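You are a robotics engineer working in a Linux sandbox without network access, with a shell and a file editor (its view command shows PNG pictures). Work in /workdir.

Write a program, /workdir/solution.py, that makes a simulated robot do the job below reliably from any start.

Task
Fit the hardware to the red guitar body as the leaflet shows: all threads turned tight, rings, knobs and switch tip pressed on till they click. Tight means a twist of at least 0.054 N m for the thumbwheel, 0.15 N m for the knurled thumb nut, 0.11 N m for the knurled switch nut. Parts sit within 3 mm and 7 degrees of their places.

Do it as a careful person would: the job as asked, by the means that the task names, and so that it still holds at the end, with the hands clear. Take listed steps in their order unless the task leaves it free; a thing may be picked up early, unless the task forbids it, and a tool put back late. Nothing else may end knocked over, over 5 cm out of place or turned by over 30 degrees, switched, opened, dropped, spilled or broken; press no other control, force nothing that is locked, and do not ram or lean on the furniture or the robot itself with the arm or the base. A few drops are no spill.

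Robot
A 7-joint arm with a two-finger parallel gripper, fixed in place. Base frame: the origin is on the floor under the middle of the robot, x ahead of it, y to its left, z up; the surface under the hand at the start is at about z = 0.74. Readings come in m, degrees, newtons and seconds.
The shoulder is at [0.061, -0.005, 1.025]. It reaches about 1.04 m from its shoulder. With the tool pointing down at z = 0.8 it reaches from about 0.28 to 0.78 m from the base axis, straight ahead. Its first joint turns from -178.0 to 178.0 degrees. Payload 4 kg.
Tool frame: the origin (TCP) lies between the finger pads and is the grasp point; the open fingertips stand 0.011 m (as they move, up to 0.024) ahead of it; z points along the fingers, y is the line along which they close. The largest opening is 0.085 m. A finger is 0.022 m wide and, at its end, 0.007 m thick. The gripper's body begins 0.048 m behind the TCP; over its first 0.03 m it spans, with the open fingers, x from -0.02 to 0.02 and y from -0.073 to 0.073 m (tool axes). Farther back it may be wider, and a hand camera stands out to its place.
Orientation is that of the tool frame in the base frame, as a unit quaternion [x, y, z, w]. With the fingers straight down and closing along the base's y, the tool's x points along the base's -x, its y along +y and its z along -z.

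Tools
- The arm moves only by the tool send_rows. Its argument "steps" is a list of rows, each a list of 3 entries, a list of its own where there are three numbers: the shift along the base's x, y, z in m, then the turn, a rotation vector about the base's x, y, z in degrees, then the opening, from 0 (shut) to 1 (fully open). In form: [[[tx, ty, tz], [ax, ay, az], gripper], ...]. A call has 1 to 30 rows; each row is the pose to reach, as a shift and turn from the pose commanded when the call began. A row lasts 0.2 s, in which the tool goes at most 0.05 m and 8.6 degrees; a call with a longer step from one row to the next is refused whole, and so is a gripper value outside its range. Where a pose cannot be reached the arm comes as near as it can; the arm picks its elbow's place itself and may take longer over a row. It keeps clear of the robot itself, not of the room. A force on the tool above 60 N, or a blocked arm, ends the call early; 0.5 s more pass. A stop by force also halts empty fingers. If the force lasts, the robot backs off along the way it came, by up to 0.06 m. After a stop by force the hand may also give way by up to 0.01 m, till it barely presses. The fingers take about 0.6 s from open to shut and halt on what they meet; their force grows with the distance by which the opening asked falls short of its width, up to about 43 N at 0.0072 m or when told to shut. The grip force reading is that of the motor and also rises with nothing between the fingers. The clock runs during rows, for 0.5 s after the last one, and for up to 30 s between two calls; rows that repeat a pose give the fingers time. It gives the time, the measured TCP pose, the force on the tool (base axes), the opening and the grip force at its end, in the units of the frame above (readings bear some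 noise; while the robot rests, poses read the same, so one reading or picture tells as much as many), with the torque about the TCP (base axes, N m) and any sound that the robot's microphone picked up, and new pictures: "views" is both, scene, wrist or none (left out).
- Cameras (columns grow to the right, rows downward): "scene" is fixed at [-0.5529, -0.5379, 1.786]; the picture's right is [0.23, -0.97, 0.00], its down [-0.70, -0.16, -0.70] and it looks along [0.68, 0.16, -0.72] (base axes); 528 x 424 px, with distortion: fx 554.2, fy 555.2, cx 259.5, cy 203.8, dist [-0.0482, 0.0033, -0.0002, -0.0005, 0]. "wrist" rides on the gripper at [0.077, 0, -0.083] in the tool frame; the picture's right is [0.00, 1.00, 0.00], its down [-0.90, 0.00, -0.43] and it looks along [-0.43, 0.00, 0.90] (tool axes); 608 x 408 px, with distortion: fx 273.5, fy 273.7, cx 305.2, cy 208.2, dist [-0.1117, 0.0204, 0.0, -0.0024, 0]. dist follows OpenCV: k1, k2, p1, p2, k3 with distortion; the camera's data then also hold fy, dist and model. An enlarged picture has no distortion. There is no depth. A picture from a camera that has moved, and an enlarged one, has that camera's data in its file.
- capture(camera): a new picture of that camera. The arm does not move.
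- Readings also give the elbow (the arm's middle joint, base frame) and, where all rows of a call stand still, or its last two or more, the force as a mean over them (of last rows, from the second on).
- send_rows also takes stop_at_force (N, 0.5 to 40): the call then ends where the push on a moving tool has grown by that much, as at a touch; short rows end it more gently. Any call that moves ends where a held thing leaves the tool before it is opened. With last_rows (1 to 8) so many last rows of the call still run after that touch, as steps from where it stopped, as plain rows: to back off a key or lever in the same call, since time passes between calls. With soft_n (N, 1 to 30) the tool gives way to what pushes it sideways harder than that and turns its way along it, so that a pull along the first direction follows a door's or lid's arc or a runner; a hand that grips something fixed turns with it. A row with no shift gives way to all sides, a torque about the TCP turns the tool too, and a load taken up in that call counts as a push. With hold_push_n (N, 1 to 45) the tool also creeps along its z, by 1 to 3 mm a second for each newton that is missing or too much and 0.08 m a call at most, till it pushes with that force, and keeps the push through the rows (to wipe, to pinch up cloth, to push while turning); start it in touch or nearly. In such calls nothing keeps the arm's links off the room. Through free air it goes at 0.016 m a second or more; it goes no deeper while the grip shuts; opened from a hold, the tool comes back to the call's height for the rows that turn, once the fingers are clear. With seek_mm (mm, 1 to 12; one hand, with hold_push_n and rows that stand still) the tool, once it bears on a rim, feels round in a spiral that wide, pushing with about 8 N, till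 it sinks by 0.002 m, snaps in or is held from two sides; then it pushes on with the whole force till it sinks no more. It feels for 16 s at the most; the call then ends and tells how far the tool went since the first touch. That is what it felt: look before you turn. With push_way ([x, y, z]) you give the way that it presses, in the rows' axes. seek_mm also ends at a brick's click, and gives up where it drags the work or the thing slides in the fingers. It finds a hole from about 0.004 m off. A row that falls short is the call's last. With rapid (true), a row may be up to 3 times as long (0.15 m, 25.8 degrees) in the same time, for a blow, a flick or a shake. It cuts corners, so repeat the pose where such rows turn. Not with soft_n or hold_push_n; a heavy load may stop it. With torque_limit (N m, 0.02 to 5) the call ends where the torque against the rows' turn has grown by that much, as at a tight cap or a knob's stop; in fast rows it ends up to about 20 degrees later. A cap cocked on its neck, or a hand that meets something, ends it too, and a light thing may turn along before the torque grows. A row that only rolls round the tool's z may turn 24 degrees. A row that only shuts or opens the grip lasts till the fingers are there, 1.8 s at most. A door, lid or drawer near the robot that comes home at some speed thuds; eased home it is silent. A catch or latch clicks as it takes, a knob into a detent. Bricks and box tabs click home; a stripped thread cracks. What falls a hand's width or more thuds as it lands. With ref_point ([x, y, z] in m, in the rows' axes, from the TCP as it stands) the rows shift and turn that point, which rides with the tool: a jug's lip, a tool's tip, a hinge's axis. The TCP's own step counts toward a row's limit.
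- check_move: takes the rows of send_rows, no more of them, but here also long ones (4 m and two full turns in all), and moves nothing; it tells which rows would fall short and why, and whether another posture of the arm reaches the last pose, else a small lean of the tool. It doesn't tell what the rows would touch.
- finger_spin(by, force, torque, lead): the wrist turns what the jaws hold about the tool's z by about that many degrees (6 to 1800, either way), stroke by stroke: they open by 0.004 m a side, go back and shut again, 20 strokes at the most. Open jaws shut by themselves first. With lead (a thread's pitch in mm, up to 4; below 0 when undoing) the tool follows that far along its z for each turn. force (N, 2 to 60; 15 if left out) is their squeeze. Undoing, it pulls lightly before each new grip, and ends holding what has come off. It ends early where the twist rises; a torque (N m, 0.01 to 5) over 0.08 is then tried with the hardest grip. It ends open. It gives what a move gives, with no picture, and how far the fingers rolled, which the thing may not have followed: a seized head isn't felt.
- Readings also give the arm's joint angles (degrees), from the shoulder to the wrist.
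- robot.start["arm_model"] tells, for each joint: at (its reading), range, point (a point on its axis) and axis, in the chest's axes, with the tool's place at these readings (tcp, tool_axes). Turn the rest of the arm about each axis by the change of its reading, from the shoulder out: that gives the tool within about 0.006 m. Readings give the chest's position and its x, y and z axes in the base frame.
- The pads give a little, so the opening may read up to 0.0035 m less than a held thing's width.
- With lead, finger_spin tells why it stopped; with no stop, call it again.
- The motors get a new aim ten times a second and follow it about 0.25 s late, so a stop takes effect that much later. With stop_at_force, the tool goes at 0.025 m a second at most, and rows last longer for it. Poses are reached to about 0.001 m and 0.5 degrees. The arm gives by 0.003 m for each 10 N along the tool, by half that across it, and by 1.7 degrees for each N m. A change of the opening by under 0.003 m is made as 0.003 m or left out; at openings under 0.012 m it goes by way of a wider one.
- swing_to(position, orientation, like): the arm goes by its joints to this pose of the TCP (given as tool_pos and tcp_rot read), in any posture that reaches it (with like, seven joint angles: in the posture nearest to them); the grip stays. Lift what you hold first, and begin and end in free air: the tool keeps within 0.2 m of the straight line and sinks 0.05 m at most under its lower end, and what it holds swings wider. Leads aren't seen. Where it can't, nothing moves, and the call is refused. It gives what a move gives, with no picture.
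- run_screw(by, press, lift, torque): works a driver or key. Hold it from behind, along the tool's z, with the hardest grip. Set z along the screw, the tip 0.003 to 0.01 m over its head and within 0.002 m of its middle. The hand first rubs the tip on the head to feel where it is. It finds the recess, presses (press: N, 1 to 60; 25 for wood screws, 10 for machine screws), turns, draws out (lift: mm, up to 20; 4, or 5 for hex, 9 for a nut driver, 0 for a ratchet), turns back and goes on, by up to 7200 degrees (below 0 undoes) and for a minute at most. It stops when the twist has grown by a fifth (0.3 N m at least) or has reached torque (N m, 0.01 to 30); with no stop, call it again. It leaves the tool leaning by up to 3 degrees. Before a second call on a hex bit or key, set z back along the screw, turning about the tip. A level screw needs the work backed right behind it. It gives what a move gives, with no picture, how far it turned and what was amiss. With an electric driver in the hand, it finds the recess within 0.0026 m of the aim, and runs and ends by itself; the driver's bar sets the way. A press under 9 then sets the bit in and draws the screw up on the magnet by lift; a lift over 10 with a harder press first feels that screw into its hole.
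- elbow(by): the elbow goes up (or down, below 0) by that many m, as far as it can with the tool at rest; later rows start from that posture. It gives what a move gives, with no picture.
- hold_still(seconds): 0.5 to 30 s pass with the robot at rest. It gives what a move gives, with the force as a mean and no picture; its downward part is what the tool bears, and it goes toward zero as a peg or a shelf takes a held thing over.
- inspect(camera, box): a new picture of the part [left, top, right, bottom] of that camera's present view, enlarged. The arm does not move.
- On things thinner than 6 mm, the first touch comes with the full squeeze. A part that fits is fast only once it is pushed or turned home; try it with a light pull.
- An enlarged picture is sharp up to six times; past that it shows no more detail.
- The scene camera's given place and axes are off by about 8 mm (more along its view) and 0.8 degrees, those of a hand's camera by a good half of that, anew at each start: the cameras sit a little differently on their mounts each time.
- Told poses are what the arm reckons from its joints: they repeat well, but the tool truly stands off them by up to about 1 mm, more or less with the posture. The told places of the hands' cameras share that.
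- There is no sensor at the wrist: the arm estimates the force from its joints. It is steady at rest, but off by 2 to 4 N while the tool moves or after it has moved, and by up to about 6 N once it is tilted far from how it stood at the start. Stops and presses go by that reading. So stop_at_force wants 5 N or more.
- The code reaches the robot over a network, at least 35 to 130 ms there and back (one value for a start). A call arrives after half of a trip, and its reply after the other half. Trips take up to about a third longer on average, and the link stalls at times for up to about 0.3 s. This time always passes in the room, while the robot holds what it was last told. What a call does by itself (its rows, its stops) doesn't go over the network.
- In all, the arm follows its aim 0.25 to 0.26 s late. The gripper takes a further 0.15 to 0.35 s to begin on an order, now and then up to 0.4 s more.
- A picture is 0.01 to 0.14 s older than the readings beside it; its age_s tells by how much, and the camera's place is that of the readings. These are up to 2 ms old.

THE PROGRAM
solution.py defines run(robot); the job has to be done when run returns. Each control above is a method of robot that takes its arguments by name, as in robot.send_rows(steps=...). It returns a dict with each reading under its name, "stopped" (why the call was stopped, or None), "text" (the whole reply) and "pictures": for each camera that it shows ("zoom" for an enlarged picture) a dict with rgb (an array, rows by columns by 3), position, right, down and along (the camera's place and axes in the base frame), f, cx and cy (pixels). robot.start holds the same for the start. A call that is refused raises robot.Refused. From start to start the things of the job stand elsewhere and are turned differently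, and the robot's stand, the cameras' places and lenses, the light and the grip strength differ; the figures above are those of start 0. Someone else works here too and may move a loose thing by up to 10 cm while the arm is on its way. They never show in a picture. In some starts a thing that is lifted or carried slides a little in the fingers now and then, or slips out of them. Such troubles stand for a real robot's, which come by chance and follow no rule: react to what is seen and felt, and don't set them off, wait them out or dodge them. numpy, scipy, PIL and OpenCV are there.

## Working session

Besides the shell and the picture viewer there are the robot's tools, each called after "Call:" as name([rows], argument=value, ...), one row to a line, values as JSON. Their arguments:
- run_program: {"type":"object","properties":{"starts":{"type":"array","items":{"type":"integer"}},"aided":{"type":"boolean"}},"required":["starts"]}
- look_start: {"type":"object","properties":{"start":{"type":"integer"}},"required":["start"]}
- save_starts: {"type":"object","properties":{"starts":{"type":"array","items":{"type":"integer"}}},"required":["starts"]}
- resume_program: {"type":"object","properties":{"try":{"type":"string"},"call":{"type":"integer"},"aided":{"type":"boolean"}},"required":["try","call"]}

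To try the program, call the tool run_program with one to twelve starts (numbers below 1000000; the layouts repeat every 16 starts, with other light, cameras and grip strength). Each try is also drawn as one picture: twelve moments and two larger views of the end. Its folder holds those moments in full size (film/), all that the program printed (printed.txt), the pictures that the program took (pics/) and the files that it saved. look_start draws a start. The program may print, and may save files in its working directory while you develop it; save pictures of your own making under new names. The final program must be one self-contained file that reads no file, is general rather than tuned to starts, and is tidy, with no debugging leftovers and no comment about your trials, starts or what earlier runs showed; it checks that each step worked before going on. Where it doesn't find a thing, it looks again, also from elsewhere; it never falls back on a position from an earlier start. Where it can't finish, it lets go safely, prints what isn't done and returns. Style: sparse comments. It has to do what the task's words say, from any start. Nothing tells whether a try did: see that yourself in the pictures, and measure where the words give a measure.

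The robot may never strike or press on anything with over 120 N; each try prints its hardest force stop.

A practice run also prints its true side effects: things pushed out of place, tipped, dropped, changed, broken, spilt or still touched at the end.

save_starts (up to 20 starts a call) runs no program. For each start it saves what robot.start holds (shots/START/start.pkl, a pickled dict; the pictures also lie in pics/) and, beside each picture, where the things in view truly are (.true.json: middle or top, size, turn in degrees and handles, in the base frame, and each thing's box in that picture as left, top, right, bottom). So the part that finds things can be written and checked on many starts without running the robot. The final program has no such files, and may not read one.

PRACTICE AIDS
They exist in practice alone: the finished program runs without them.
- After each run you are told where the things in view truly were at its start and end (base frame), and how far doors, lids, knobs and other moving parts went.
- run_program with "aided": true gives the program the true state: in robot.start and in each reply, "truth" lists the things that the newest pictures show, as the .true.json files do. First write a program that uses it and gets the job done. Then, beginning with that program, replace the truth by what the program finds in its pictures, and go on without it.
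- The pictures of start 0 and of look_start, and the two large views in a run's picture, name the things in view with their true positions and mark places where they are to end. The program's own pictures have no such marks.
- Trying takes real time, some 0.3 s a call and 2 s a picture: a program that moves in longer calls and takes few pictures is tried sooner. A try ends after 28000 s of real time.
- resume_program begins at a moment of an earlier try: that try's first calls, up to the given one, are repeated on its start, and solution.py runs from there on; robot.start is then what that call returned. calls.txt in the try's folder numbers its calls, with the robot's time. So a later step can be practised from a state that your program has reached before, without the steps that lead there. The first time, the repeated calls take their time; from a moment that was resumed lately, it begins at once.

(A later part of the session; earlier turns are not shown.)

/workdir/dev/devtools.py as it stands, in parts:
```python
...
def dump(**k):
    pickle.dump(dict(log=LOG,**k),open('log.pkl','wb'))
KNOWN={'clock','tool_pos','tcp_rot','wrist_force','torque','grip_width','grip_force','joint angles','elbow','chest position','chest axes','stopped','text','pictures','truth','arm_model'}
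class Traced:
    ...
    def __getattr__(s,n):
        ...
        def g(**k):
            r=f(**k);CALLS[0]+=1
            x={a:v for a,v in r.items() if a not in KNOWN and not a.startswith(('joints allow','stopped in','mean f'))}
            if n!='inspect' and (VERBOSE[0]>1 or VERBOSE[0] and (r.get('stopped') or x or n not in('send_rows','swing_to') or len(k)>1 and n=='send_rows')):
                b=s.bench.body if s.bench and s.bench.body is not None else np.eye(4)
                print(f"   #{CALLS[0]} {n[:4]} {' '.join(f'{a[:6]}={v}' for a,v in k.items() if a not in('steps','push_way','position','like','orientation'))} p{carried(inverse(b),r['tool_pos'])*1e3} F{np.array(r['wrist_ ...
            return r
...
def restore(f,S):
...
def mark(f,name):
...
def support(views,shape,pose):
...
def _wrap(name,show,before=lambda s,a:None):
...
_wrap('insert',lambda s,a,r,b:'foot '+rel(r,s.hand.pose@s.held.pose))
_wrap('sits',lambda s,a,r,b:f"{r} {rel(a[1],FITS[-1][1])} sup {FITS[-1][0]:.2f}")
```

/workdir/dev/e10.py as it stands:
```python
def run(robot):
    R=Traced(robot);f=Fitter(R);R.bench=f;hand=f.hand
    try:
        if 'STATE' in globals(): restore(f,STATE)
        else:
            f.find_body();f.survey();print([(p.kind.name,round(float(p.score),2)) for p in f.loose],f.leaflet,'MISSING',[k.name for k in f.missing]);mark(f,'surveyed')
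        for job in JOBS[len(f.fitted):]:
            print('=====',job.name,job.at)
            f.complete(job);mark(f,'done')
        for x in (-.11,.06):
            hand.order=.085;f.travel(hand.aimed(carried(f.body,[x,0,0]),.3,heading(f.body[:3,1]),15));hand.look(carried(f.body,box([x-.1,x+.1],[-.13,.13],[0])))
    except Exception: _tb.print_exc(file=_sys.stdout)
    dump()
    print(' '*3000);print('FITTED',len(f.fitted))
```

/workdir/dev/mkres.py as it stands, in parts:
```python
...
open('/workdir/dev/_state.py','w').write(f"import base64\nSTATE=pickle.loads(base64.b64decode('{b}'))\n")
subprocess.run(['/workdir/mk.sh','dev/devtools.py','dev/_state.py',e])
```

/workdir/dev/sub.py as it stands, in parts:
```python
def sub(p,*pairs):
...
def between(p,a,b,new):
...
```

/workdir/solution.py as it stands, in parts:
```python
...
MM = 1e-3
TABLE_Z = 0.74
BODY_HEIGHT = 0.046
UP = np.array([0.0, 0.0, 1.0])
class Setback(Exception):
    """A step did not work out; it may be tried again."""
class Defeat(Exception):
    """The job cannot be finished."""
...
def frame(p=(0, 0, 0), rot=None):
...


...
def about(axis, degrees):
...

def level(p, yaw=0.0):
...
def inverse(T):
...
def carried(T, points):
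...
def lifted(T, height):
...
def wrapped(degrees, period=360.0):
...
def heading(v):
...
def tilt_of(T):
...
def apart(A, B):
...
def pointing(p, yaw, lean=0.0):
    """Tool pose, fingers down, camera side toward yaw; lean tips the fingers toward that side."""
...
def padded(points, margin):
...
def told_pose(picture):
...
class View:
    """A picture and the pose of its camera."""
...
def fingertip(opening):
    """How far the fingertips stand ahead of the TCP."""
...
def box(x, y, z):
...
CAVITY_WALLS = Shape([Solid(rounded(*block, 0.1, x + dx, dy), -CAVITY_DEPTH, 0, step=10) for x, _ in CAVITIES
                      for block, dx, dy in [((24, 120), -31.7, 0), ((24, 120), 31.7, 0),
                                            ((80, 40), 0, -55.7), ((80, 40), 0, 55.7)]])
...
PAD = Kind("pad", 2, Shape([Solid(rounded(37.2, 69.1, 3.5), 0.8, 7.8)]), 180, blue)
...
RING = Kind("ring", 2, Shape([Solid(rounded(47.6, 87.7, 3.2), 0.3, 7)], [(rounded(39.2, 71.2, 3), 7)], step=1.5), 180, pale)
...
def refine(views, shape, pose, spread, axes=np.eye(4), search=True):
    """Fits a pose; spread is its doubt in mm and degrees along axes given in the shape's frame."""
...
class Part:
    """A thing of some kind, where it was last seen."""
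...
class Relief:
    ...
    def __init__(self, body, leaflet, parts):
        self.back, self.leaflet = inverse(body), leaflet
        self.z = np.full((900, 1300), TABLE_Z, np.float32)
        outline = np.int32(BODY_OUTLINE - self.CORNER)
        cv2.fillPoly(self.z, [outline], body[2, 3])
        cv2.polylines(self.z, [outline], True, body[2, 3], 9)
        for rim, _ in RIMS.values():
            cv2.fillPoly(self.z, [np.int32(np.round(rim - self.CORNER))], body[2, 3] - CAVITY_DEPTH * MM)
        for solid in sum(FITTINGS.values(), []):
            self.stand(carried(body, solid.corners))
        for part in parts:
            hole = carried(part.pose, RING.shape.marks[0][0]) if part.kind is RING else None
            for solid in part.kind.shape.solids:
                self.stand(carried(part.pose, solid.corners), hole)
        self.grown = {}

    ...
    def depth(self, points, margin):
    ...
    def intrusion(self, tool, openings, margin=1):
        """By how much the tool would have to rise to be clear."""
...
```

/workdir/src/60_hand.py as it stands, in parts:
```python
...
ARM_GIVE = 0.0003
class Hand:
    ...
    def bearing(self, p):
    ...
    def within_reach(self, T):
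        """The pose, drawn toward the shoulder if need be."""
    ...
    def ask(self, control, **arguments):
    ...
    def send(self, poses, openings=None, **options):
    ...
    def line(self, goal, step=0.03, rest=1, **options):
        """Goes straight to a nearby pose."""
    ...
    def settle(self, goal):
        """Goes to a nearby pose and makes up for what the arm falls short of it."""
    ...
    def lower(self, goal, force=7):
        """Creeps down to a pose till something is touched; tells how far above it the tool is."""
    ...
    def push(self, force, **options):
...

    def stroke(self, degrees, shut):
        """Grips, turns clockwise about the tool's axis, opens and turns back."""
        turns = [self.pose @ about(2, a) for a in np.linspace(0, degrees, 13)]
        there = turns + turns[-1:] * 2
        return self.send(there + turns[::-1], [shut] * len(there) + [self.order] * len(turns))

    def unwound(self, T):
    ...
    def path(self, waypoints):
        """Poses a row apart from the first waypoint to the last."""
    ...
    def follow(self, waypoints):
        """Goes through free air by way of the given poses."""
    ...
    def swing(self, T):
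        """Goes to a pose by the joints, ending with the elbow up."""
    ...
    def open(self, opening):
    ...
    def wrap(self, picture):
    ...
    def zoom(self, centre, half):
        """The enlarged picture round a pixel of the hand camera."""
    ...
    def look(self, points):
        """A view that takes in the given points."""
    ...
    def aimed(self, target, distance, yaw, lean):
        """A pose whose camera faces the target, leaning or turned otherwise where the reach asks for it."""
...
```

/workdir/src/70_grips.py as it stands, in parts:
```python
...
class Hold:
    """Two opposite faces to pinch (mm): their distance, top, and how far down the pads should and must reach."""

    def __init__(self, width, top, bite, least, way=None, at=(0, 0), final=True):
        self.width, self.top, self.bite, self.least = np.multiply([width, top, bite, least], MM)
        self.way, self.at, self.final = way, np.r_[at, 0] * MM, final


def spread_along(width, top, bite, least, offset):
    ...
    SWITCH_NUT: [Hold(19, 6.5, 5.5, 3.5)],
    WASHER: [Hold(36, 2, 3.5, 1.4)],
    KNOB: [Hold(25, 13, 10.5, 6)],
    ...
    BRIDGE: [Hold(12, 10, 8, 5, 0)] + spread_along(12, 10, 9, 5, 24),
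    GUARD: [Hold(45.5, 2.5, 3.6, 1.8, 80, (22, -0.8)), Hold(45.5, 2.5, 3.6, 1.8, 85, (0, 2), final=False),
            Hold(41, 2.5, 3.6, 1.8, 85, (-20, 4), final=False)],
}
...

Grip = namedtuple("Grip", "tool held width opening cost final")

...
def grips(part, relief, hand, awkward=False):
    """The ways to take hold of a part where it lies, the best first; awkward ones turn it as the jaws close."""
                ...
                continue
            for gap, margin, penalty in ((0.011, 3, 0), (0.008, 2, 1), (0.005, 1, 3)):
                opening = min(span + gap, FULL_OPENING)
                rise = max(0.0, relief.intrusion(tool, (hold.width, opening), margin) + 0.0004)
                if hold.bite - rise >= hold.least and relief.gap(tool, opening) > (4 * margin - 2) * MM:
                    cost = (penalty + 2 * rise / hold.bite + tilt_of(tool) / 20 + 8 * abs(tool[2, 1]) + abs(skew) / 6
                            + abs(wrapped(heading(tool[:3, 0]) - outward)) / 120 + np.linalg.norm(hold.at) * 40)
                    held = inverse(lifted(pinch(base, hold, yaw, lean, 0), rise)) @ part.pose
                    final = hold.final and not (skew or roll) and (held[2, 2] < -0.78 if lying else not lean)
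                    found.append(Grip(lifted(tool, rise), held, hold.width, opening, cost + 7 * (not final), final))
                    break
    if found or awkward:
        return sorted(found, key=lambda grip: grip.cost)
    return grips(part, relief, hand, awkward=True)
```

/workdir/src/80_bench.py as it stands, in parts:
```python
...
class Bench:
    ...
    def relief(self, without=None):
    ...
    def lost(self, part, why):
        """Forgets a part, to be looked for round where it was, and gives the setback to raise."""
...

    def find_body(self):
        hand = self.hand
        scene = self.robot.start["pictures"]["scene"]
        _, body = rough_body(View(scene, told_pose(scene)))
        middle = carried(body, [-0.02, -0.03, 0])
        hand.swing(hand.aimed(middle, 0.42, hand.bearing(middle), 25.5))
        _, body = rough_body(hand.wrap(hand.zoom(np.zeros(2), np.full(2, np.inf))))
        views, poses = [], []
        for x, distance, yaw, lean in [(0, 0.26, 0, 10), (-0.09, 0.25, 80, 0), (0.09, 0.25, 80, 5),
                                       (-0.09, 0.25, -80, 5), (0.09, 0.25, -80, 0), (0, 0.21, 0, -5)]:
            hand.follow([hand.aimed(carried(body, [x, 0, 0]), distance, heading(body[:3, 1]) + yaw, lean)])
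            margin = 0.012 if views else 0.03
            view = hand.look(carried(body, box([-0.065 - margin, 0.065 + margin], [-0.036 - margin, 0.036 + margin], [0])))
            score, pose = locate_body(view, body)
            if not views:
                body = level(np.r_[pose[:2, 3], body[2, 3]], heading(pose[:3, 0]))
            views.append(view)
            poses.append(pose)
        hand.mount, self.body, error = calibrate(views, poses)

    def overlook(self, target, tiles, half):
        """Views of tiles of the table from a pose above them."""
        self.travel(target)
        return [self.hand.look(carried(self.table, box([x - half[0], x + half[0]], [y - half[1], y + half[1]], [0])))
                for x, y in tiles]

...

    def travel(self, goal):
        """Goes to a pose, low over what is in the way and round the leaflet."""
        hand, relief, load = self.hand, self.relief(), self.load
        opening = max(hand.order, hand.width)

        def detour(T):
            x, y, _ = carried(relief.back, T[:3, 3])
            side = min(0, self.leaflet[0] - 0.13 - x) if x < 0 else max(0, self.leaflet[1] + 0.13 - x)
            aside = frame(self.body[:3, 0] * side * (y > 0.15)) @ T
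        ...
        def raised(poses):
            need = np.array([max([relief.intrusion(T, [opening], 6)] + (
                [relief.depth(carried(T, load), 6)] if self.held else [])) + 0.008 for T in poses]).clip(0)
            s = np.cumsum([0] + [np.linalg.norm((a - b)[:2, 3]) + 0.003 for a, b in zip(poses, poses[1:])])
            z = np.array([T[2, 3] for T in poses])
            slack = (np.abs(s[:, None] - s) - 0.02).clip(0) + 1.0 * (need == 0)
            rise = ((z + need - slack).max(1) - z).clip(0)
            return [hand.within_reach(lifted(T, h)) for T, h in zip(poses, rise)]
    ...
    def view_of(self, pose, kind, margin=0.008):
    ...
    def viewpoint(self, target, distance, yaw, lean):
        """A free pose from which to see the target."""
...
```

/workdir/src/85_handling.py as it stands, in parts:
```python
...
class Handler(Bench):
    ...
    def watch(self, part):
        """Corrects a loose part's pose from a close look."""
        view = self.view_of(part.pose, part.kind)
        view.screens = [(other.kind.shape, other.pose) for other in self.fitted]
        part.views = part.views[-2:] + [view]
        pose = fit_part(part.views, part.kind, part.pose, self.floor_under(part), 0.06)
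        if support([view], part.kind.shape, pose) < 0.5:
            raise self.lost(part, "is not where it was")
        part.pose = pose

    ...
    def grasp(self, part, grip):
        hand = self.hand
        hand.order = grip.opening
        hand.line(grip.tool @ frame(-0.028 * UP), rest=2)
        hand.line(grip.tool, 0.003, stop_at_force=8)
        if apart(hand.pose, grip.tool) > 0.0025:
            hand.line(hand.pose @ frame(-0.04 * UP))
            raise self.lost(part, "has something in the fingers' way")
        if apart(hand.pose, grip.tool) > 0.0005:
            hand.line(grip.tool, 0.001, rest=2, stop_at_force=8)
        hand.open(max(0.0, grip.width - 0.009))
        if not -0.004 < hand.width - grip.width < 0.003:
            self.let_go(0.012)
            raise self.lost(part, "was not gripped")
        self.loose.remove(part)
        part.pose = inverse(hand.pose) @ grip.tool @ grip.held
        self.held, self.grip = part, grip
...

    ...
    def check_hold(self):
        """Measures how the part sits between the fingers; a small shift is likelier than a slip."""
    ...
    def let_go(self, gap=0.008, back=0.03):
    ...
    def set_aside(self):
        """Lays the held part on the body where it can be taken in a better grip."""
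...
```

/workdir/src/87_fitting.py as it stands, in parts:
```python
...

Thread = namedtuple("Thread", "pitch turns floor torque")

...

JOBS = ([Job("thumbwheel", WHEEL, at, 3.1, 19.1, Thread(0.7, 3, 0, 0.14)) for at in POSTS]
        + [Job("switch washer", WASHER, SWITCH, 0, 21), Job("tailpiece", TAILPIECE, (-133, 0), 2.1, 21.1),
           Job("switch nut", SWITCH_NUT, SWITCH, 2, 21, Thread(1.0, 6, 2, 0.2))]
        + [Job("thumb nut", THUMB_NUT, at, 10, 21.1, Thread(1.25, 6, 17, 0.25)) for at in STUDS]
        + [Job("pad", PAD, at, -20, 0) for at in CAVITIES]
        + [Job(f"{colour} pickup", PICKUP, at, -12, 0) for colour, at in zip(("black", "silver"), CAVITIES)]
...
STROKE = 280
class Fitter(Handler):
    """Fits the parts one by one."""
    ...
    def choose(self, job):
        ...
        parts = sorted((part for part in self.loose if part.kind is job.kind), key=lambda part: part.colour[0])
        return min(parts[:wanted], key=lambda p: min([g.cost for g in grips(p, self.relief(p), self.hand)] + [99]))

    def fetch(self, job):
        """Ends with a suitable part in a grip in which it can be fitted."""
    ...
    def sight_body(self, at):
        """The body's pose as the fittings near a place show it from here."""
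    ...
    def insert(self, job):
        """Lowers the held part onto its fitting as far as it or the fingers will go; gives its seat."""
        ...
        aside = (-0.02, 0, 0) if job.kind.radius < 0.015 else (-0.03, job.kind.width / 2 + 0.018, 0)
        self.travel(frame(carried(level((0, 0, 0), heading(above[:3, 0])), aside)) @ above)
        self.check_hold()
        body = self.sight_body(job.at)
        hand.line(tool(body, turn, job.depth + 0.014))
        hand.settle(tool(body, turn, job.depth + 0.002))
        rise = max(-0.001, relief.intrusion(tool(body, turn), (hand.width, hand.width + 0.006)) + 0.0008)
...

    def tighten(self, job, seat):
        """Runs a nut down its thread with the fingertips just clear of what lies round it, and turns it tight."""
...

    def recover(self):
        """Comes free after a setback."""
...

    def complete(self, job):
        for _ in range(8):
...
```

View /workdir/v/a.png

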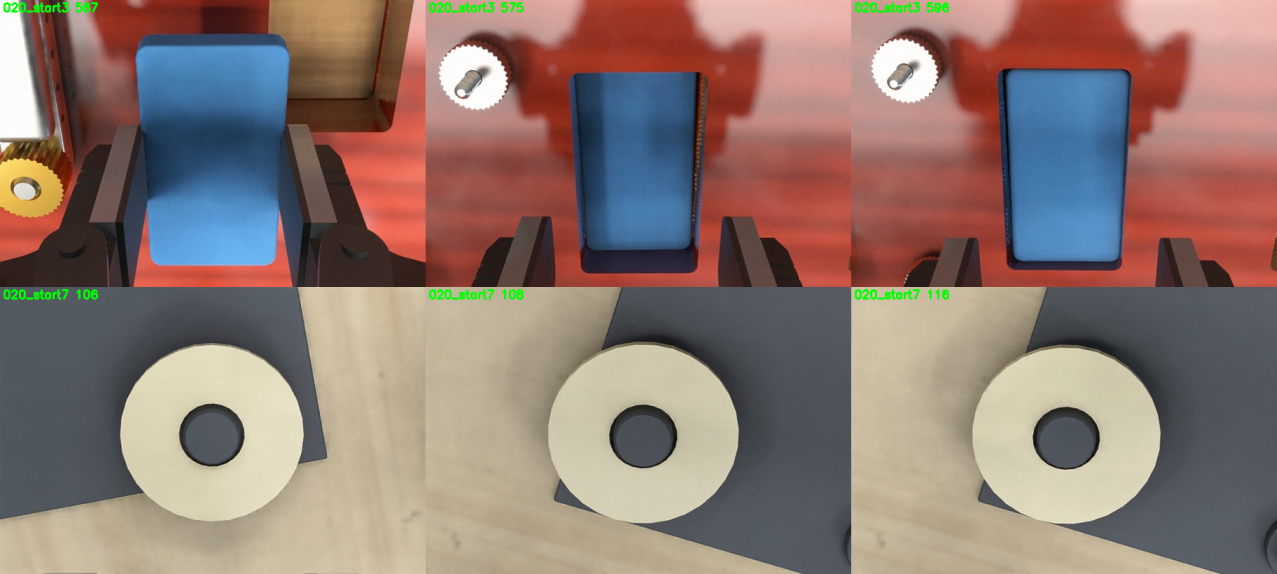

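```bash
cd /workdir && cat > /tmp/ed.py <<'E'
exec(open('/workdir/dev/sub.py').read())
sub('src/60_hand.py',('''    def stroke(self, degrees, shut):
        """Grips, turns clockwise about the tool's axis, opens and turns back."""
        turns = [self.pose @ about(2, a) for a in np.linspace(0, degrees, 13)]
        there = turns + turns[-1:] * 2
        return self.send(there + turns[::-1], [shut] * len(there) + [self.order] * len(turns))
''','''    def stroke(self, degrees, shut, torque=None):
        """Grips, turns clockwise about the tool's axis and opens; turns back unless a torque was to end it."""
        turns = [self.pose @ about(2, a) for a in np.linspace(0, degrees, 13)]
        there = turns + turns[-1:] * 2
        if torque:
            self.send(there, [shut] * len(there), torque_limit=torque)
            self.open(self.order)
        else:
            self.send(there + turns[::-1], [shut] * len(there) + [self.order] * len(turns))
'''))
sub('src/70_grips.py',
('''    """Two opposite faces to pinch (mm): their distance, top, and how far down the pads should and must reach."""

    def __init__(self, width, top, bite, least, way=None, at=(0, 0), final=True):
''','''    """Two opposite faces to pinch (mm): their distance, top, and how far down the pads should and must reach.

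    From a final hold the part can be fitted, with the fingers leaning by up to slant degrees.
    """

    def __init__(self, width, top, bite, least, way=None, at=(0, 0), final=True, slant=0):
'''),
('self.way, self.at, self.final = way, np.r_[at, 0] * MM, final','self.way, self.at, self.final, self.slant = way, np.r_[at, 0] * MM, final, slant'),
('Hold(36, 2, 3.5, 1.4)','Hold(36, 2, 6, 1.4, slant=40)'),
('''[Hold(45.5, 2.5, 3.6, 1.8, 80, (22, -0.8)), Hold(45.5, 2.5, 3.6, 1.8, 85, (0, 2), final=False),
            Hold(41, 2.5, 3.6, 1.8, 85, (-20, 4), final=False)]''','''[Hold(45.5, 2.5, 6, 1.8, 80, (22, -0.8), slant=40), Hold(45.5, 2.5, 6, 1.8, 85, (0, 2), final=False),
            Hold(41, 2.5, 6, 1.8, 85, (-20, 4), final=False)]'''),
('"tool held width opening cost final"','"tool held width opening bite cost final"'),
('''                    final = hold.final and not (skew or roll) and (held[2, 2] < -0.78 if lying else not lean)
                    found.append(Grip(lifted(tool, rise), held, hold.width, opening, cost + 7 * (not final), final))
''','''                    upright = held[2, 2] < -0.78 if lying else abs(lean) <= hold.slant
                    final = hold.final and upright and not (skew or roll)
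                    found.append(Grip(lifted(tool, rise), held, hold.width, opening, hold.bite - rise,
                                      cost + 7 * (not final), final))
'''))
sub('src/80_bench.py',
('''    def travel(self, goal):''','''    def headroom(self, relief, tool):
        """By how much a pose must rise for the hand and its load to be well clear."""
        need = relief.intrusion(tool, [max(self.hand.order, self.hand.width)], 6)
        if self.held:
            need = max(need, relief.depth(carried(tool, self.load), 6))
        return max(0.0, need + 0.008)

    def travel(self, goal):'''),
('''            need = np.array([max([relief.intrusion(T, [opening], 6)] + (
                [relief.depth(carried(T, load), 6)] if self.held else [])) + 0.008 for T in poses]).clip(0)
''','''            need = np.array([self.headroom(relief, T) for T in poses])
'''))
between('src/80_bench.py','    def find_body(self):','    def overlook','''    def spot_body(self):
        """The body's rough pose, seen from above where the scene camera shows it or else from other places."""
        hand, scene = self.hand, self.robot.start["pictures"]["scene"]
        spots = [carried(rough_body(View(scene, told_pose(scene)))[1], [-0.02, -0.03, 0])]
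        for spot in spots + [carried(about(2, a), [0.48, 0, TABLE_Z + BODY_HEIGHT]) for a in (0, -45, -90, 45, 90)]:
            hand.swing(hand.aimed(spot, 0.42, hand.bearing(spot), 25.5))
            score, body = rough_body(hand.wrap(hand.zoom(np.zeros(2), np.full(2, np.inf))))
            if score > 0.45:
                return body
        raise Defeat("the guitar body is nowhere to be seen")

    def find_body(self):
        """Measures the body's pose and the hand camera's mount from all round."""
        hand, body = self.hand, self.spot_body()
        views, poses = [], []
        for x, distance, yaw, lean in [(0, 0.26, 0, 10), (-0.09, 0.25, 80, 0), (0.09, 0.25, 80, 5),
                                       (-0.09, 0.25, -80, 5), (0.09, 0.25, -80, 0), (0, 0.21, 0, -5)]:
            hand.follow([hand.aimed(carried(body, [x, 0, 0]), distance, heading(body[:3, 1]) + yaw, lean)])
            view = hand.look(carried(body, padded(box([-0.065, 0.065], [-0.036, 0.036], [0]), 0.012 if views else 0.03)))
            score, pose = locate_body(view, body)
            if score > 0.45:
                if not views:
                    body = level(np.r_[pose[:2, 3], body[2, 3]], heading(pose[:3, 0]))
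                views.append(view)
                poses.append(pose)
        if len(views) < 4:
            raise Setback("the body's cavities are not seen")
        mount, body, error = calibrate(views, poses)
        if error > 0.6 * MM:
            raise Setback("the views of the body disagree")
        hand.mount, self.body = mount, body

''')
sub('src/85_handling.py',
('''        if support([view], part.kind.shape, pose) < 0.5:
''','''        upright = frame(UP * part.kind.height / 2, pose[:3, :3].T)
        pose = refine([view], part.kind.shape, pose, (0.6, 0.6, 0.01, 0.01, 0.01, 0.01), upright)
        if support([view], part.kind.shape, pose) < 0.5:
'''),
('''        if apart(hand.pose, grip.tool) > 0.0005:
            hand.line(grip.tool, 0.001, rest=2, stop_at_force=8)
''','''        if grip.bite < 0.0035:
            hand.lower(lifted(grip.tool, -0.006))
            hand.line(lifted(hand.pose, fingertip(grip.width) - fingertip(grip.opening) - 0.0008))
        elif abs(hand.pose[2, 3] - grip.tool[2, 3]) > 0.0005:
            hand.line(grip.tool, 0.001, rest=2, stop_at_force=8)
'''))
sub('src/87_fitting.py',
('"pitch turns floor torque"','"pitch turns floor recess torque"'),
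('Thread(0.7, 3, 0, 0.14)','Thread(0.7, 3, 0, 0, 0.14)'),('Thread(1.0, 6, 2, 0.2)','Thread(1.0, 6, 2, 0, 0.2)'),('Thread(1.25, 6, 17, 0.25)','Thread(1.25, 6, 17, 5, 0.25)'),
('''        return min(parts[:wanted], key=lambda p: min([g.cost for g in grips(p, self.relief(p), self.hand)] + [99]))
''','''        for part in parts:
            if apart(part.pose, self.body @ job.seat) < job.kind.radius + job.depth:
                return part
        return min(parts[:wanted], key=lambda p: min([g.cost for g in grips(p, self.relief(p), self.hand)] + [99]))
'''),
('''        self.travel(frame(carried(level((0, 0, 0), heading(above[:3, 0])), aside)) @ above)
        self.check_hold()
        body = self.sight_body(job.at)
        hand.line(tool(body, turn, job.depth + 0.014))
''','''        aside = frame(carried(level((0, 0, 0), heading(above[:3, 0])), aside)) @ above
        headroom = max(self.headroom(relief, T) for T in hand.path([aside, above]))
        self.travel(lifted(aside, headroom))
        self.check_hold()
        body = self.sight_body(job.at)
        hand.line(tool(body, turn, job.depth + 0.014 + headroom))
'''))
between('src/87_fitting.py','    def tighten(self','    def recover','''    def feel_floor(self, job, seat):
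        """The TCP's place on a nut's axis at which the gripping fingertips would touch what lies round it."""
        hand = self.hand
        floor = np.r_[seat[:2, 3], self.body[2, 3] + job.thread.floor * MM + fingertip(hand.order)]
        yaw = min((heading(self.body[:3, 0]) + a for a in (0, 180)),
                  key=lambda yaw: abs(wrapped(yaw - hand.bearing(floor) - 90)))
        hand.follow([pointing(floor + UP * 0.016, yaw)])
        hand.settle(pointing(floor + UP * 0.003, yaw))
        if hand.lower(pointing(floor - UP * 0.005, yaw)) > 0.0065:
            raise Setback(f"something lies beside the {job.name}")
        floor[2] = hand.pose[2, 3] + fingertip(job.kind.width) - fingertip(hand.order)
        hand.line(pointing(floor + UP * 0.0015, yaw))
        return floor

    def wring(self, job, floor):
        """Tries the nut twice with its torque, the fingers as deep beside it as they go; tells whether it is tight."""
        hand, thread = self.hand, job.thread
        opening, yaw = hand.order, heading(self.body[:3, 1]) + 10
        above = floor + UP * 0.0008 + self.body[:3, 1] * np.copysign(0.003, job.at[1]) * bool(thread.recess)
        hand.follow([pointing(floor + UP * 0.0015, yaw), pointing(above, yaw)])
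        for _ in range(2):
            hand.settle(pointing(above - UP * thread.recess * MM, yaw))
            tight = "rose to the torque" in str(hand.ask("finger_spin", by=20, torque=thread.torque, lead=0.05))
            hand.open(opening)
            if not tight:
                break
        hand.line(lifted(hand.pose, (thread.recess + 1) * MM), 0.01)
        return tight

    def tighten(self, job, seat):
        """Runs a nut down its thread with the fingertips just clear of what lies round it, and turns it tight."""
        hand, thread = self.hand, job.thread
        hand.order = job.kind.width + 0.007
        floor = self.feel_floor(job, seat)
        start = heading(hand.pose[:3, 0]) + STROKE / 2 - hand.reply["joint angles"][6]
        shut = job.kind.width - 0.003
        hand.settle(pointing(floor + UP * (thread.pitch * STROKE / 360 + 0.5) * MM, start))
        for _ in range(360 * thread.turns // STROKE):
            hand.stroke(STROKE, shut)
        for _ in range(7):
            hand.follow([pointing(floor + UP * 0.0015, start)])
            hand.settle(pointing(floor + UP * 0.0009, start))
            hand.stroke(STROKE, shut, thread.torque + 0.06)
            tight = self.wring(job, floor)
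            if tight:
                break
        hand.line(lifted(hand.pose, 0.035), 0.01)
        hand.ask("elbow", by=0.2)
        if not tight:
            raise Setback(f"the {job.name} does not come tight")

    def press_on(self):
        for force in (25, 38):
            if not self.hand.clicked:
                self.hand.lower(lifted(self.hand.pose, -(force + 10) * ARM_GIVE - 0.004), force)
        if not self.hand.clicked:
            self.hand.push(45)

    def touch(self, job, seat):
        """Sets the fingertips on a placed part; gives the tool's pose where it would be seated."""
        hand = self.hand
        hand.order = 0.041 * (job.kind is RING)
        tool = pointing(carried(seat, UP * job.kind.height) + UP * fingertip(hand.order), heading(self.body[:3, 1]))
        above = lifted(tool, max(0.025, job.depth + 0.008))
        self.travel(above)
        hand.settle(lifted(above, -0.006))
        hand.lower(lifted(tool, -0.004))
        return tool

    def press(self, job, seat):
        """Presses a part home with the fingertips."""
        tool = self.touch(job, seat)
        self.press_on()
        self.hand.line(lifted(tool, 0.035), 0.01)
        if not self.hand.clicked:
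            raise Setback(f"the {job.name} did not click")

    def tamp(self, job, seat):
        """Whether a pad is felt on its cavity's floor, after a push if need be."""
        hand, tool = self.hand, self.touch(job, seat)
        if hand.pose[2, 3] > tool[2, 3] + 0.0012:
            hand.lower(lifted(tool, -0.004), 15)
        error = hand.pose[2, 3] - tool[2, 3]
        hand.line(lifted(tool, 0.045), 0.01)
        return abs(error) < 0.002

    def sits(self, job, seat, leeway=0.0):
        """Whether the part is seen on its seat, or at most leeway above it."""
        for yaw in (0, 50, -50):
            if yaw:
                self.travel(self.viewpoint(seat[:3, 3], 0.19, yaw, 0))
            view = self.view_of(seat, job.kind, 0.012)
            view.screens = [(part.kind.shape, part.pose) for part in self.fitted] + [(CAVITY_WALLS, self.body)]
            pose = refine([view], job.kind.shape, lifted(seat, leeway / 2), (0.4, 0.4, 2.5, 1, 1, 0.5))
            x, y, z = carried(inverse(seat), pose[:3, 3])
            if (support([view], job.kind.shape, pose) > 0.5 and np.hypot(x, y) < 0.0025
                    and -0.003 < z < leeway + 0.0025 and tilt_of(pose) < 5):
                return True
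        return False

    def fit(self, job):
        hand = self.hand
        if self.begun is None:
            self.fetch(job)
            self.begun = self.insert(job)
            if job.press and tilt_of(hand.pose) < 10:
                self.press_on()
            self.let_go(0.007)
        seat = self.begun
        if job.thread:
            self.tighten(job, seat)
        elif job.press and not hand.clicked and self.sits(job, seat, 0.005):
            self.press(job, seat)
        seated = self.tamp(job, seat) if job.kind is PAD else self.sits(job, seat)
        self.begun = None
        if not seated or job.press and not hand.clicked:
            raise self.lost(Part(job.kind, seat), "is not in its place")
        self.fitted.append(Part(job.kind, seat))

''')
between('src/87_fitting.py','    def complete',None,'''    def persist(self, step, *arguments):
        """Repeats a step after setbacks."""
        for _ in range(10):
            try:
                return step(*arguments)
            except Setback as setback:
                print(f"Setback: {setback}.")
                self.recover()
        raise Defeat("too many setbacks in a row")

    def withdraw(self):
        """Lays down what is still held and takes the hand away."""
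        hand = self.hand
        if self.held:
            try:
                self.set_aside()
            except Setback:
                hand.line(lifted(hand.pose, -0.15), 0.005, stop_at_force=7)
                self.let_go()
        hand.line(hand.within_reach(lifted(hand.pose, 0.08)))
''')
open('/workdir/src/90_run.py','w').write('''

def run(robot):
    fitter = Fitter(robot)
    try:
        fitter.persist(fitter.find_body)
        fitter.persist(fitter.survey)
        for job in JOBS:
            fitter.persist(fitter.fit, job)
    except (Defeat, Setback) as trouble:
        print(f"Giving up: {trouble}.")
    try:
        fitter.withdraw()
    except Setback as trouble:
        print(f"The hand could not be withdrawn: {trouble}.")
    left = JOBS[len(fitter.fitted):]
    print("Not fitted: " + ", ".join(job.name for job in left) if left else "All the hardware is fitted.")
''')
sub('dev/devtools.py',("'truth','arm_model'}","'truth','arm_model','stops so far'}"),
("not a.startswith(('joints allow','stopped in','mean f'))}","not a.startswith(('joints allow','stopped in','mean f')) and n!='elbow'}"),
("if n!='inspect' and","if n not in('inspect','elbow') and"),
("_wrap('sits',","_wrap('tamp',lambda s,a,r,b:r)\n_wrap('sits',"))
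open('/workdir/dev/e10.py','w').write('''_rough=rough_body
def rough_body(v):
    r=_rough(v);print('rough',round(float(r[0]),2));return r
_loc=locate_body
def locate_body(*a):
    r=_loc(*a);print('loc',round(float(r[0]),2),end=' ');return r
_cal=calibrate
def calibrate(*a):
    r=_cal(*a);print('cal',round(r[2]*1e3,2));return r
def run(robot):
    R=Traced(robot);f=Fitter(R);R.bench=f;hand=f.hand
    try:
        if 'STATE' in globals(): restore(f,STATE)
        else:
            f.persist(f.find_body);f.persist(f.survey);print([(p.kind.name,round(float(p.score),2)) for p in f.loose],f.leaflet,'MISSING',[k.name for k in f.missing]);mark(f,'surveyed')
        for job in JOBS[len(f.fitted):]:
            print('=====',job.name,job.at)
            f.persist(f.fit,job);mark(f,'done')
    except Exception: _tb.print_exc(file=_sys.stdout)
    try:
        f.withdraw()
        for x in (-.11,.06):
            hand.order=.085;f.travel(hand.aimed(carried(f.body,[x,0,0]),.3,heading(f.body[:3,1]),15));hand.look(carried(f.body,box([x-.1,x+.1],[-.13,.13],[0])))
    except Exception: _tb.print_exc(file=_sys.stdout)
    dump()
    print('\\n'*3000);print('FITTED',len(f.fitted))
''')
E
python3 /tmp/ed.py && ./mk.sh dev/devtools.py dev/e10.py && python3 -c "
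exec(open('solution.py').read())
print('ok')" && python3 -m pyflakes solution.py 2>/dev/null | head; grep -n "def stroke" -A10 src/60_hand.py | head -3; grep -h "rolled" runs/020_start[1379]/printed.txt | grep -v "rolled': [0-9]\{1,2\}\.0" | sed 's/.*torque=\([0-9.]*\).*rolled.: \([0-9]*\).*/\1:\2/' | tr '\n' ' '
```

```text
ok
104:    def stroke(self, degrees, shut, torque=None):
105-        """Grips, turns clockwise about the tool's axis and opens; turns back unless a torque was to end it."""
106-        turns = [self.pose @ about(2, a) for a in np.linspace(0, degrees, 13)]
0.14:248 0.14:247 0.2:197 0.25:222 0.25:191 0.14:283 0.14:254 0.2:222 0.25:261 0.25:273 0.14:255 0.14:230 0.14:213 0.14:283 0.2:229 0.25:221 
```

Call:
run_program(starts=[0,5,7,11])

```text
start 0: the program ran to its end; ended at 2948 s after 1149 calls; force stops 0; side effects: none; picture: runs/021_start0/film.png
truly, at the start (base frame, m): pickup pad middle [0.151, -0.432, 0.744], turned -133.0 degrees; silver pickup middle [0.024, -0.487, 0.751], turned 65.0 degrees; pickup pad middle [0.521, -0.099, 0.744], turned -130.0 degrees; black pickup middle [0.56, 0.051, 0.751], turned -163.0 degrees; guitar bridge middle [0.711, -0.276, 0.747], turned -122.0 degrees; tailpiece middle [0.798, -0.285, 0.747], turned 29.0 degrees; switch washer middle [0.162, -0.609, 0.746], turned -128.0 degrees; pickguard middle [0.286, -0.637, 0.749], turned -135.0 degrees; pickup ring middle [0.194, -0.532, 0.743], turned 26.0 degrees; pickup ring middle [0.595, -0.164, 0.743], turned -128.0 degrees; thumbwheel middle [0.614, -0.08, 0.747], turned -138.0 degrees; knurled thumb nut middle [0.707, -0.124, 0.745], turned -99.0 degrees; thumbwheel middle [0.655, -0.041, 0.744], turned -141.0 degrees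; knurled thumb nut middle [0.526, -0.008, 0.745], turned -150.0 degrees; gold knob middle [0.104, -0.554, 0.747], turned -91.0 degrees; gold knob middle [0.71, -0.208, 0.747], turned -126.0 degrees
truly, at the end (base frame, m): silver pickup middle [0.359, -0.381, 0.785], turned 45.0 degrees; black pickup middle [0.422, -0.318, 0.785], turned -135.0 degrees; guitar bridge middle [0.453, -0.286, 0.801], turned -135.0 degrees; tailpiece middle [0.484, -0.254, 0.795], turned 45.0 degrees; switch washer middle [0.365, -0.505, 0.787], turned -38.0 degrees; pickguard middle [0.304, -0.332, 0.794], turned -135.0 degrees; pickup ring middle [0.422, -0.317, 0.79], turned 45.0 degrees; pickup ring middle [0.359, -0.381, 0.79], turned -135.0 degrees; thumbwheel middle [0.427, -0.26, 0.792], turned -115.0 degrees; knurled thumb nut middle [0.455, -0.226, 0.801], turned -130.0 degrees; thumbwheel middle [0.48, -0.312, 0.792], turned -145.0 degrees; knurled thumb nut middle [0.514, -0.284, 0.801], turned 160.0 degrees; gold knob middle [0.35, -0.26, 0.795], turned -51.0 degrees; gold knob middle [0.369, -0.211, 0.795], turned -147.0 degrees; black knob middle [0.405, -0.175, 0.795], turned 120.0 degrees; black knob middle [0.456, -0.164, 0.795], turned -159.0 degrees
































































































































































































































































































































































































































































































































































































































































































































































































































































































































































































































































































































































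

























































































































































































































































































































































































































































































































































































































































































































































































































































































































































































































































































































































































































































































































































































































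FITTED 20

start 5: the program ran to its end; ended at 1484 s after 624 calls; force stops 0; side effects: none; picture: runs/021_start5/film.png
truly, at the start (base frame, m): pickup pad middle [0.022, -0.655, 0.744], turned 1.0 degrees; silver pickup middle [0.076, -0.575, 0.751], turned -174.0 degrees; pickup pad middle [0.703, -0.121, 0.744], turned -108.0 degrees; black pickup middle [0.534, -0.016, 0.751], turned 0.0 degrees; guitar bridge middle [0.6, -0.273, 0.747], turned -141.0 degrees; tailpiece middle [0.709, -0.224, 0.747], turned -51.0 degrees; switch washer middle [0.139, -0.623, 0.749], turned -135.0 degrees; pickguard middle [0.251, -0.673, 0.749], turned -135.0 degrees; pickup ring middle [0.182, -0.573, 0.743], turned -135.0 degrees; pickup ring middle [0.529, -0.185, 0.743], turned -136.0 degrees; thumbwheel middle [0.58, -0.121, 0.744], turned -132.0 degrees; knurled thumb nut middle [0.489, -0.083, 0.745], turned 79.0 degrees; thumbwheel middle [0.634, -0.096, 0.745], turned -145.0 degrees; knurled thumb nut middle [0.652, -0.165, 0.745], turned 141.0 degrees; gold knob middle [0.312, -0.762, 0.747], turned 154.0 degrees; gold knob middle [0.755, -0.318, 0.747], turned 102.0 degrees
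truly, at the end (base frame, m): silver pickup middle [0.324, -0.417, 0.785], turned -135.0 degrees; black pickup middle [0.387, -0.353, 0.785], turned 46.0 degrees; guitar bridge middle [0.6, -0.273, 0.747], turned -141.0 degrees; tailpiece middle [0.451, -0.29, 0.795], turned -135.0 degrees; switch washer middle [0.329, -0.541, 0.787], turned -115.0 degrees; pickguard middle [0.251, -0.673, 0.749], turned -135.0 degrees; pickup ring middle [0.39, -0.349, 0.795], turned -133.0 degrees; pickup ring middle [0.529, -0.185, 0.743], turned -136.0 degrees; thumbwheel middle [0.445, -0.348, 0.792], turned -111.0 degrees; knurled thumb nut middle [0.479, -0.32, 0.801], turned 36.0 degrees; thumbwheel middle [0.393, -0.296, 0.792], turned -147.0 degrees; knurled thumb nut middle [0.421, -0.262, 0.801], turned 80.0 degrees; gold knob middle [0.312, -0.762, 0.747], turned 154.0 degrees; gold knob middle [0.755, -0.318, 0.747], turned 102.0 degrees; black knob middle [0.078, -0.424, 0.747], turned 51.0 degrees; black knob middle [0.716, -0.285, 0.747], turned 163.0 degrees







































































































































































































































































































































































































































































































































































































































































































































































































































































































































































































































































































































































































































































































































































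


















































































































































































































































































































































































































































































































































































































































































































































































































































































































































































































































































































































































































FITTED 11

start 7: the program ran to its end; ended at 1638 s after 691 calls; force stops 0; side effects: none; picture: runs/021_start7/film.png
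truly, at the start (base frame, m): pickup pad middle [0.058, -0.561, 0.744], turned -130.0 degrees; silver pickup middle [0.05, -0.663, 0.751], turned -144.0 degrees; pickup pad middle [0.544, -0.095, 0.744], turned -110.0 degrees; black pickup middle [0.477, -0.157, 0.751], turned 66.0 degrees; guitar bridge middle [0.657, -0.344, 0.747], turned -102.0 degrees; tailpiece middle [0.714, -0.463, 0.747], turned -68.0 degrees; switch washer middle [0.104, -0.729, 0.749], turned -135.0 degrees; pickguard middle [0.216, -0.779, 0.749], turned -135.0 degrees; pickup ring middle [0.181, -0.688, 0.743], turned -137.0 degrees; pickup ring middle [0.513, -0.277, 0.743], turned -135.0 degrees; thumbwheel middle [0.549, -0.221, 0.744], turned -133.0 degrees; knurled thumb nut middle [0.399, -0.193, 0.745], turned -64.0 degrees; thumbwheel middle [0.572, -0.176, 0.751], turned -135.0 degrees; knurled thumb nut middle [0.481, -0.297, 0.745], turned -146.0 degrees; gold knob middle [0.341, -0.847, 0.747], turned -13.0 degrees; gold knob middle [0.765, -0.304, 0.747], turned 9.0 degrees
truly, at the end (base frame, m): silver pickup middle [0.288, -0.523, 0.785], turned -135.0 degrees; black pickup middle [0.351, -0.459, 0.785], turned 45.0 degrees; guitar bridge middle [0.382, -0.428, 0.801], turned -135.0 degrees; tailpiece middle [0.413, -0.396, 0.795], turned 45.0 degrees; switch washer middle [0.293, -0.646, 0.787], turned 32.0 degrees; pickguard middle [0.232, -0.474, 0.794], turned -135.0 degrees; pickup ring middle [0.351, -0.459, 0.79], turned -135.0 degrees; pickup ring middle [0.287, -0.522, 0.79], turned -135.0 degrees; thumbwheel middle [0.356, -0.401, 0.792], turned -143.0 degrees; knurled thumb nut middle [0.442, -0.425, 0.801], turned -103.0 degrees; thumbwheel middle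 [0.408, -0.454, 0.792], turned -160.0 degrees; knurled thumb nut middle [0.384, -0.368, 0.801], turned 102.0 degrees; gold knob middle [0.279, -0.401, 0.795], turned 46.0 degrees; gold knob middle [0.298, -0.352, 0.795], turned -31.0 degrees; black knob middle [0.334, -0.316, 0.795], turned -61.0 degrees; black knob middle [0.385, -0.306, 0.795], turned -143.0 degrees












































































































































































































































































































































































































































































































































































































































































































































































































































































































































































































































































































































































































































































































































































































































































































































































































































































































































































































































































































































































































































































































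













































































































































































































































































































































































































































































FITTED 20

start 11: the program ran to its end; ended at 539 s after 275 calls; force stops 0; side effects: none; picture: runs/021_start11/film.png
truly, at the start (base frame, m): pickup pad middle [0.149, -0.51, 0.744], turned -38.0 degrees; silver pickup middle [0.068, -0.56, 0.751], turned -118.0 degrees; pickup pad middle [0.454, -0.107, 0.744], turned -136.0 degrees; black pickup middle [0.505, -0.011, 0.751], turned -16.0 degrees; guitar bridge middle [0.531, -0.186, 0.747], turned -143.0 degrees; tailpiece middle [0.699, -0.237, 0.747], turned -67.0 degrees; switch washer middle [0.164, -0.613, 0.749], turned -135.0 degrees; pickguard middle [0.257, -0.676, 0.749], turned -138.0 degrees; pickup ring middle [0.195, -0.598, 0.744], turned 94.0 degrees; pickup ring middle [0.612, -0.032, 0.744], turned 83.0 degrees; thumbwheel middle [0.572, -0.105, 0.751], turned -135.0 degrees; knurled thumb nut middle [0.589, -0.238, 0.745], turned 94.0 degrees; thumbwheel middle [0.625, -0.083, 0.744], turned -136.0 degrees; knurled thumb nut middle [0.335, -0.127, 0.745], turned -163.0 degrees; gold knob middle [-0.037, -0.551, 0.747], turned -47.0 degrees; gold knob middle [0.683, -0.138, 0.747], turned -17.0 degrees
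truly, at the end (base frame, m): pickup pad middle [0.149, -0.51, 0.744], turned -38.0 degrees; silver pickup middle [0.068, -0.56, 0.751], turned -118.0 degrees; pickup pad middle [0.454, -0.107, 0.744], turned -136.0 degrees; black pickup middle [0.505, -0.011, 0.751], turned -16.0 degrees; guitar bridge middle [0.531, -0.186, 0.747], turned -143.0 degrees; tailpiece middle [0.621, -0.239, 0.755], turned -90.0 degrees; switch washer middle [0.33, -0.541, 0.787], turned -167.0 degrees; pickguard middle [0.257, -0.676, 0.749], turned -138.0 degrees; pickup ring middle [0.195, -0.598, 0.744], turned 94.0 degrees; pickup ring middle [0.612, -0.032, 0.744], turned 83.0 degrees; thumbwheel middle [0.445, -0.348, 0.792], turned 161.0 degrees; knurled thumb nut middle [0.589, -0.238, 0.745], turned 94.0 degrees; thumbwheel middle [0.393, -0.296, 0.792], turned -112.0 degrees; knurled thumb nut middle [0.335, -0.127, 0.745], turned -163.0 degrees; gold knob middle [-0.037, -0.551, 0.747], turned -47.0 degrees; gold knob middle [0.683, -0.138, 0.747], turned -17.0 degrees





































































































































































































































































































































































































































































































































































































































































































































































































































































































































































































































































































































































































































































































































































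





















































































































































































































































































































































































































































































































































































































































































































































































































































































































































































































































































































































































































FITTED 3
```

```bash
cd /workdir && sed -i "s/print('\\\\n'\*3000)/print(' '*3000)/" dev/e10.py && tail -1 dev/e10.py && cat > dev/sum.sh <<'E'
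#!/bin/bash
# usage: sum.sh RUNPREFIX  -> setbacks per start
for d in /workdir/runs/$1*; do echo "--- $(basename $d) $(grep -c '^== done' $d/printed.txt) done, $(grep '^== ' $d/printed.txt | tail -1 | sed 's/.*t=//') s"
awk '/^=====/{job=$2" "$3" "$4} /^Setback|Error|Defeat:/{print NR": ["job"] "$0} /MISSING/{sub(/.*MISSING/,""); if($0!=" []")print "MISSING"$0}' $d/printed.txt | cut -c1-140 | sed 's/Setback: //' | head -${2:-14}; done
E
chmod +x dev/sum.sh; dev/sum.sh 021; head -3 runs/021_start*/printed.txt | grep -E "rough|loc" | cut -c1-90
```

```text
    print(' '*3000);print('FITTED',len(f.fitted))
--- 021_start0 20 done, 2940 s
136: [thumb nut (-133,] the thumb nut does not come tight.
153: [thumb nut (-133,] the thumb nut does not come tight.
173: [thumb nut (-133,] the thumb nut does not come tight.
229: [black pickup (-45,] the pickup has slipped out of the fingers.
272: [ring (45, 0)] the arm was held up on its way (stopped in row 9: the held thing left the tool; the commanded pose is now the m
273: [ring (45, 0)] the ring has slipped out of the fingers.
329: [switch tip (129,] the switch tip is not in its place.
343: [switch tip (129,] the switch tip is not in its place.
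356: [switch tip (129,] the switch tip is not in its place.
373: [switch tip (129,] the switch tip is not in its place.
--- 021_start11 3 done, 378 s
66: [tailpiece (-133, 0)] the arm was held up on its way (stopped in row 7: the held thing left the tool; the commanded pose is now
67: [tailpiece (-133, 0)] the tailpiece has slipped out of the fingers.
117: [tailpiece (-133, 0)] <run_path>.Defeat: a tailpiece is nowhere to be seen
--- 021_start5 11 done, 1229 s
125: [thumb nut (-133,] the thumb nut was not gripped.
172: [black pickup (-45,] the arm was held up on its way (stopped in row 7: the held thing left the tool; the commanded pose is now
173: [black pickup (-45,] the pickup has slipped out of the fingers.
208: [ring (-45, 0)] the ring did not go on.
214: [ring (-45, 0)] the ring has slipped out of the fingers.
264: [ring (-45, 0)] <run_path>.Defeat: a ring is nowhere to be seen
--- 021_start7 20 done, 1631 s
247: [switch tip (129,] the switch tip is not in its place.
rough 0.98
rough 0.38
rough 0.8
rough 0.97
rough 0.51
loc 0.98 loc 0.95 loc 0.93 loc 0.91 loc 0.92 loc 0.94 cal 0.14
rough 0.98
rough 0.59
loc 0.98 loc 0.97 loc 0.95 loc 0.97 loc 0.96 loc 0.96 cal 0.16
rough 1.0
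rough 0.58
loc 0.98 loc 0.96 loc 0.92 loc 0.94 loc 0.94 loc 0.96 cal 0.49
```

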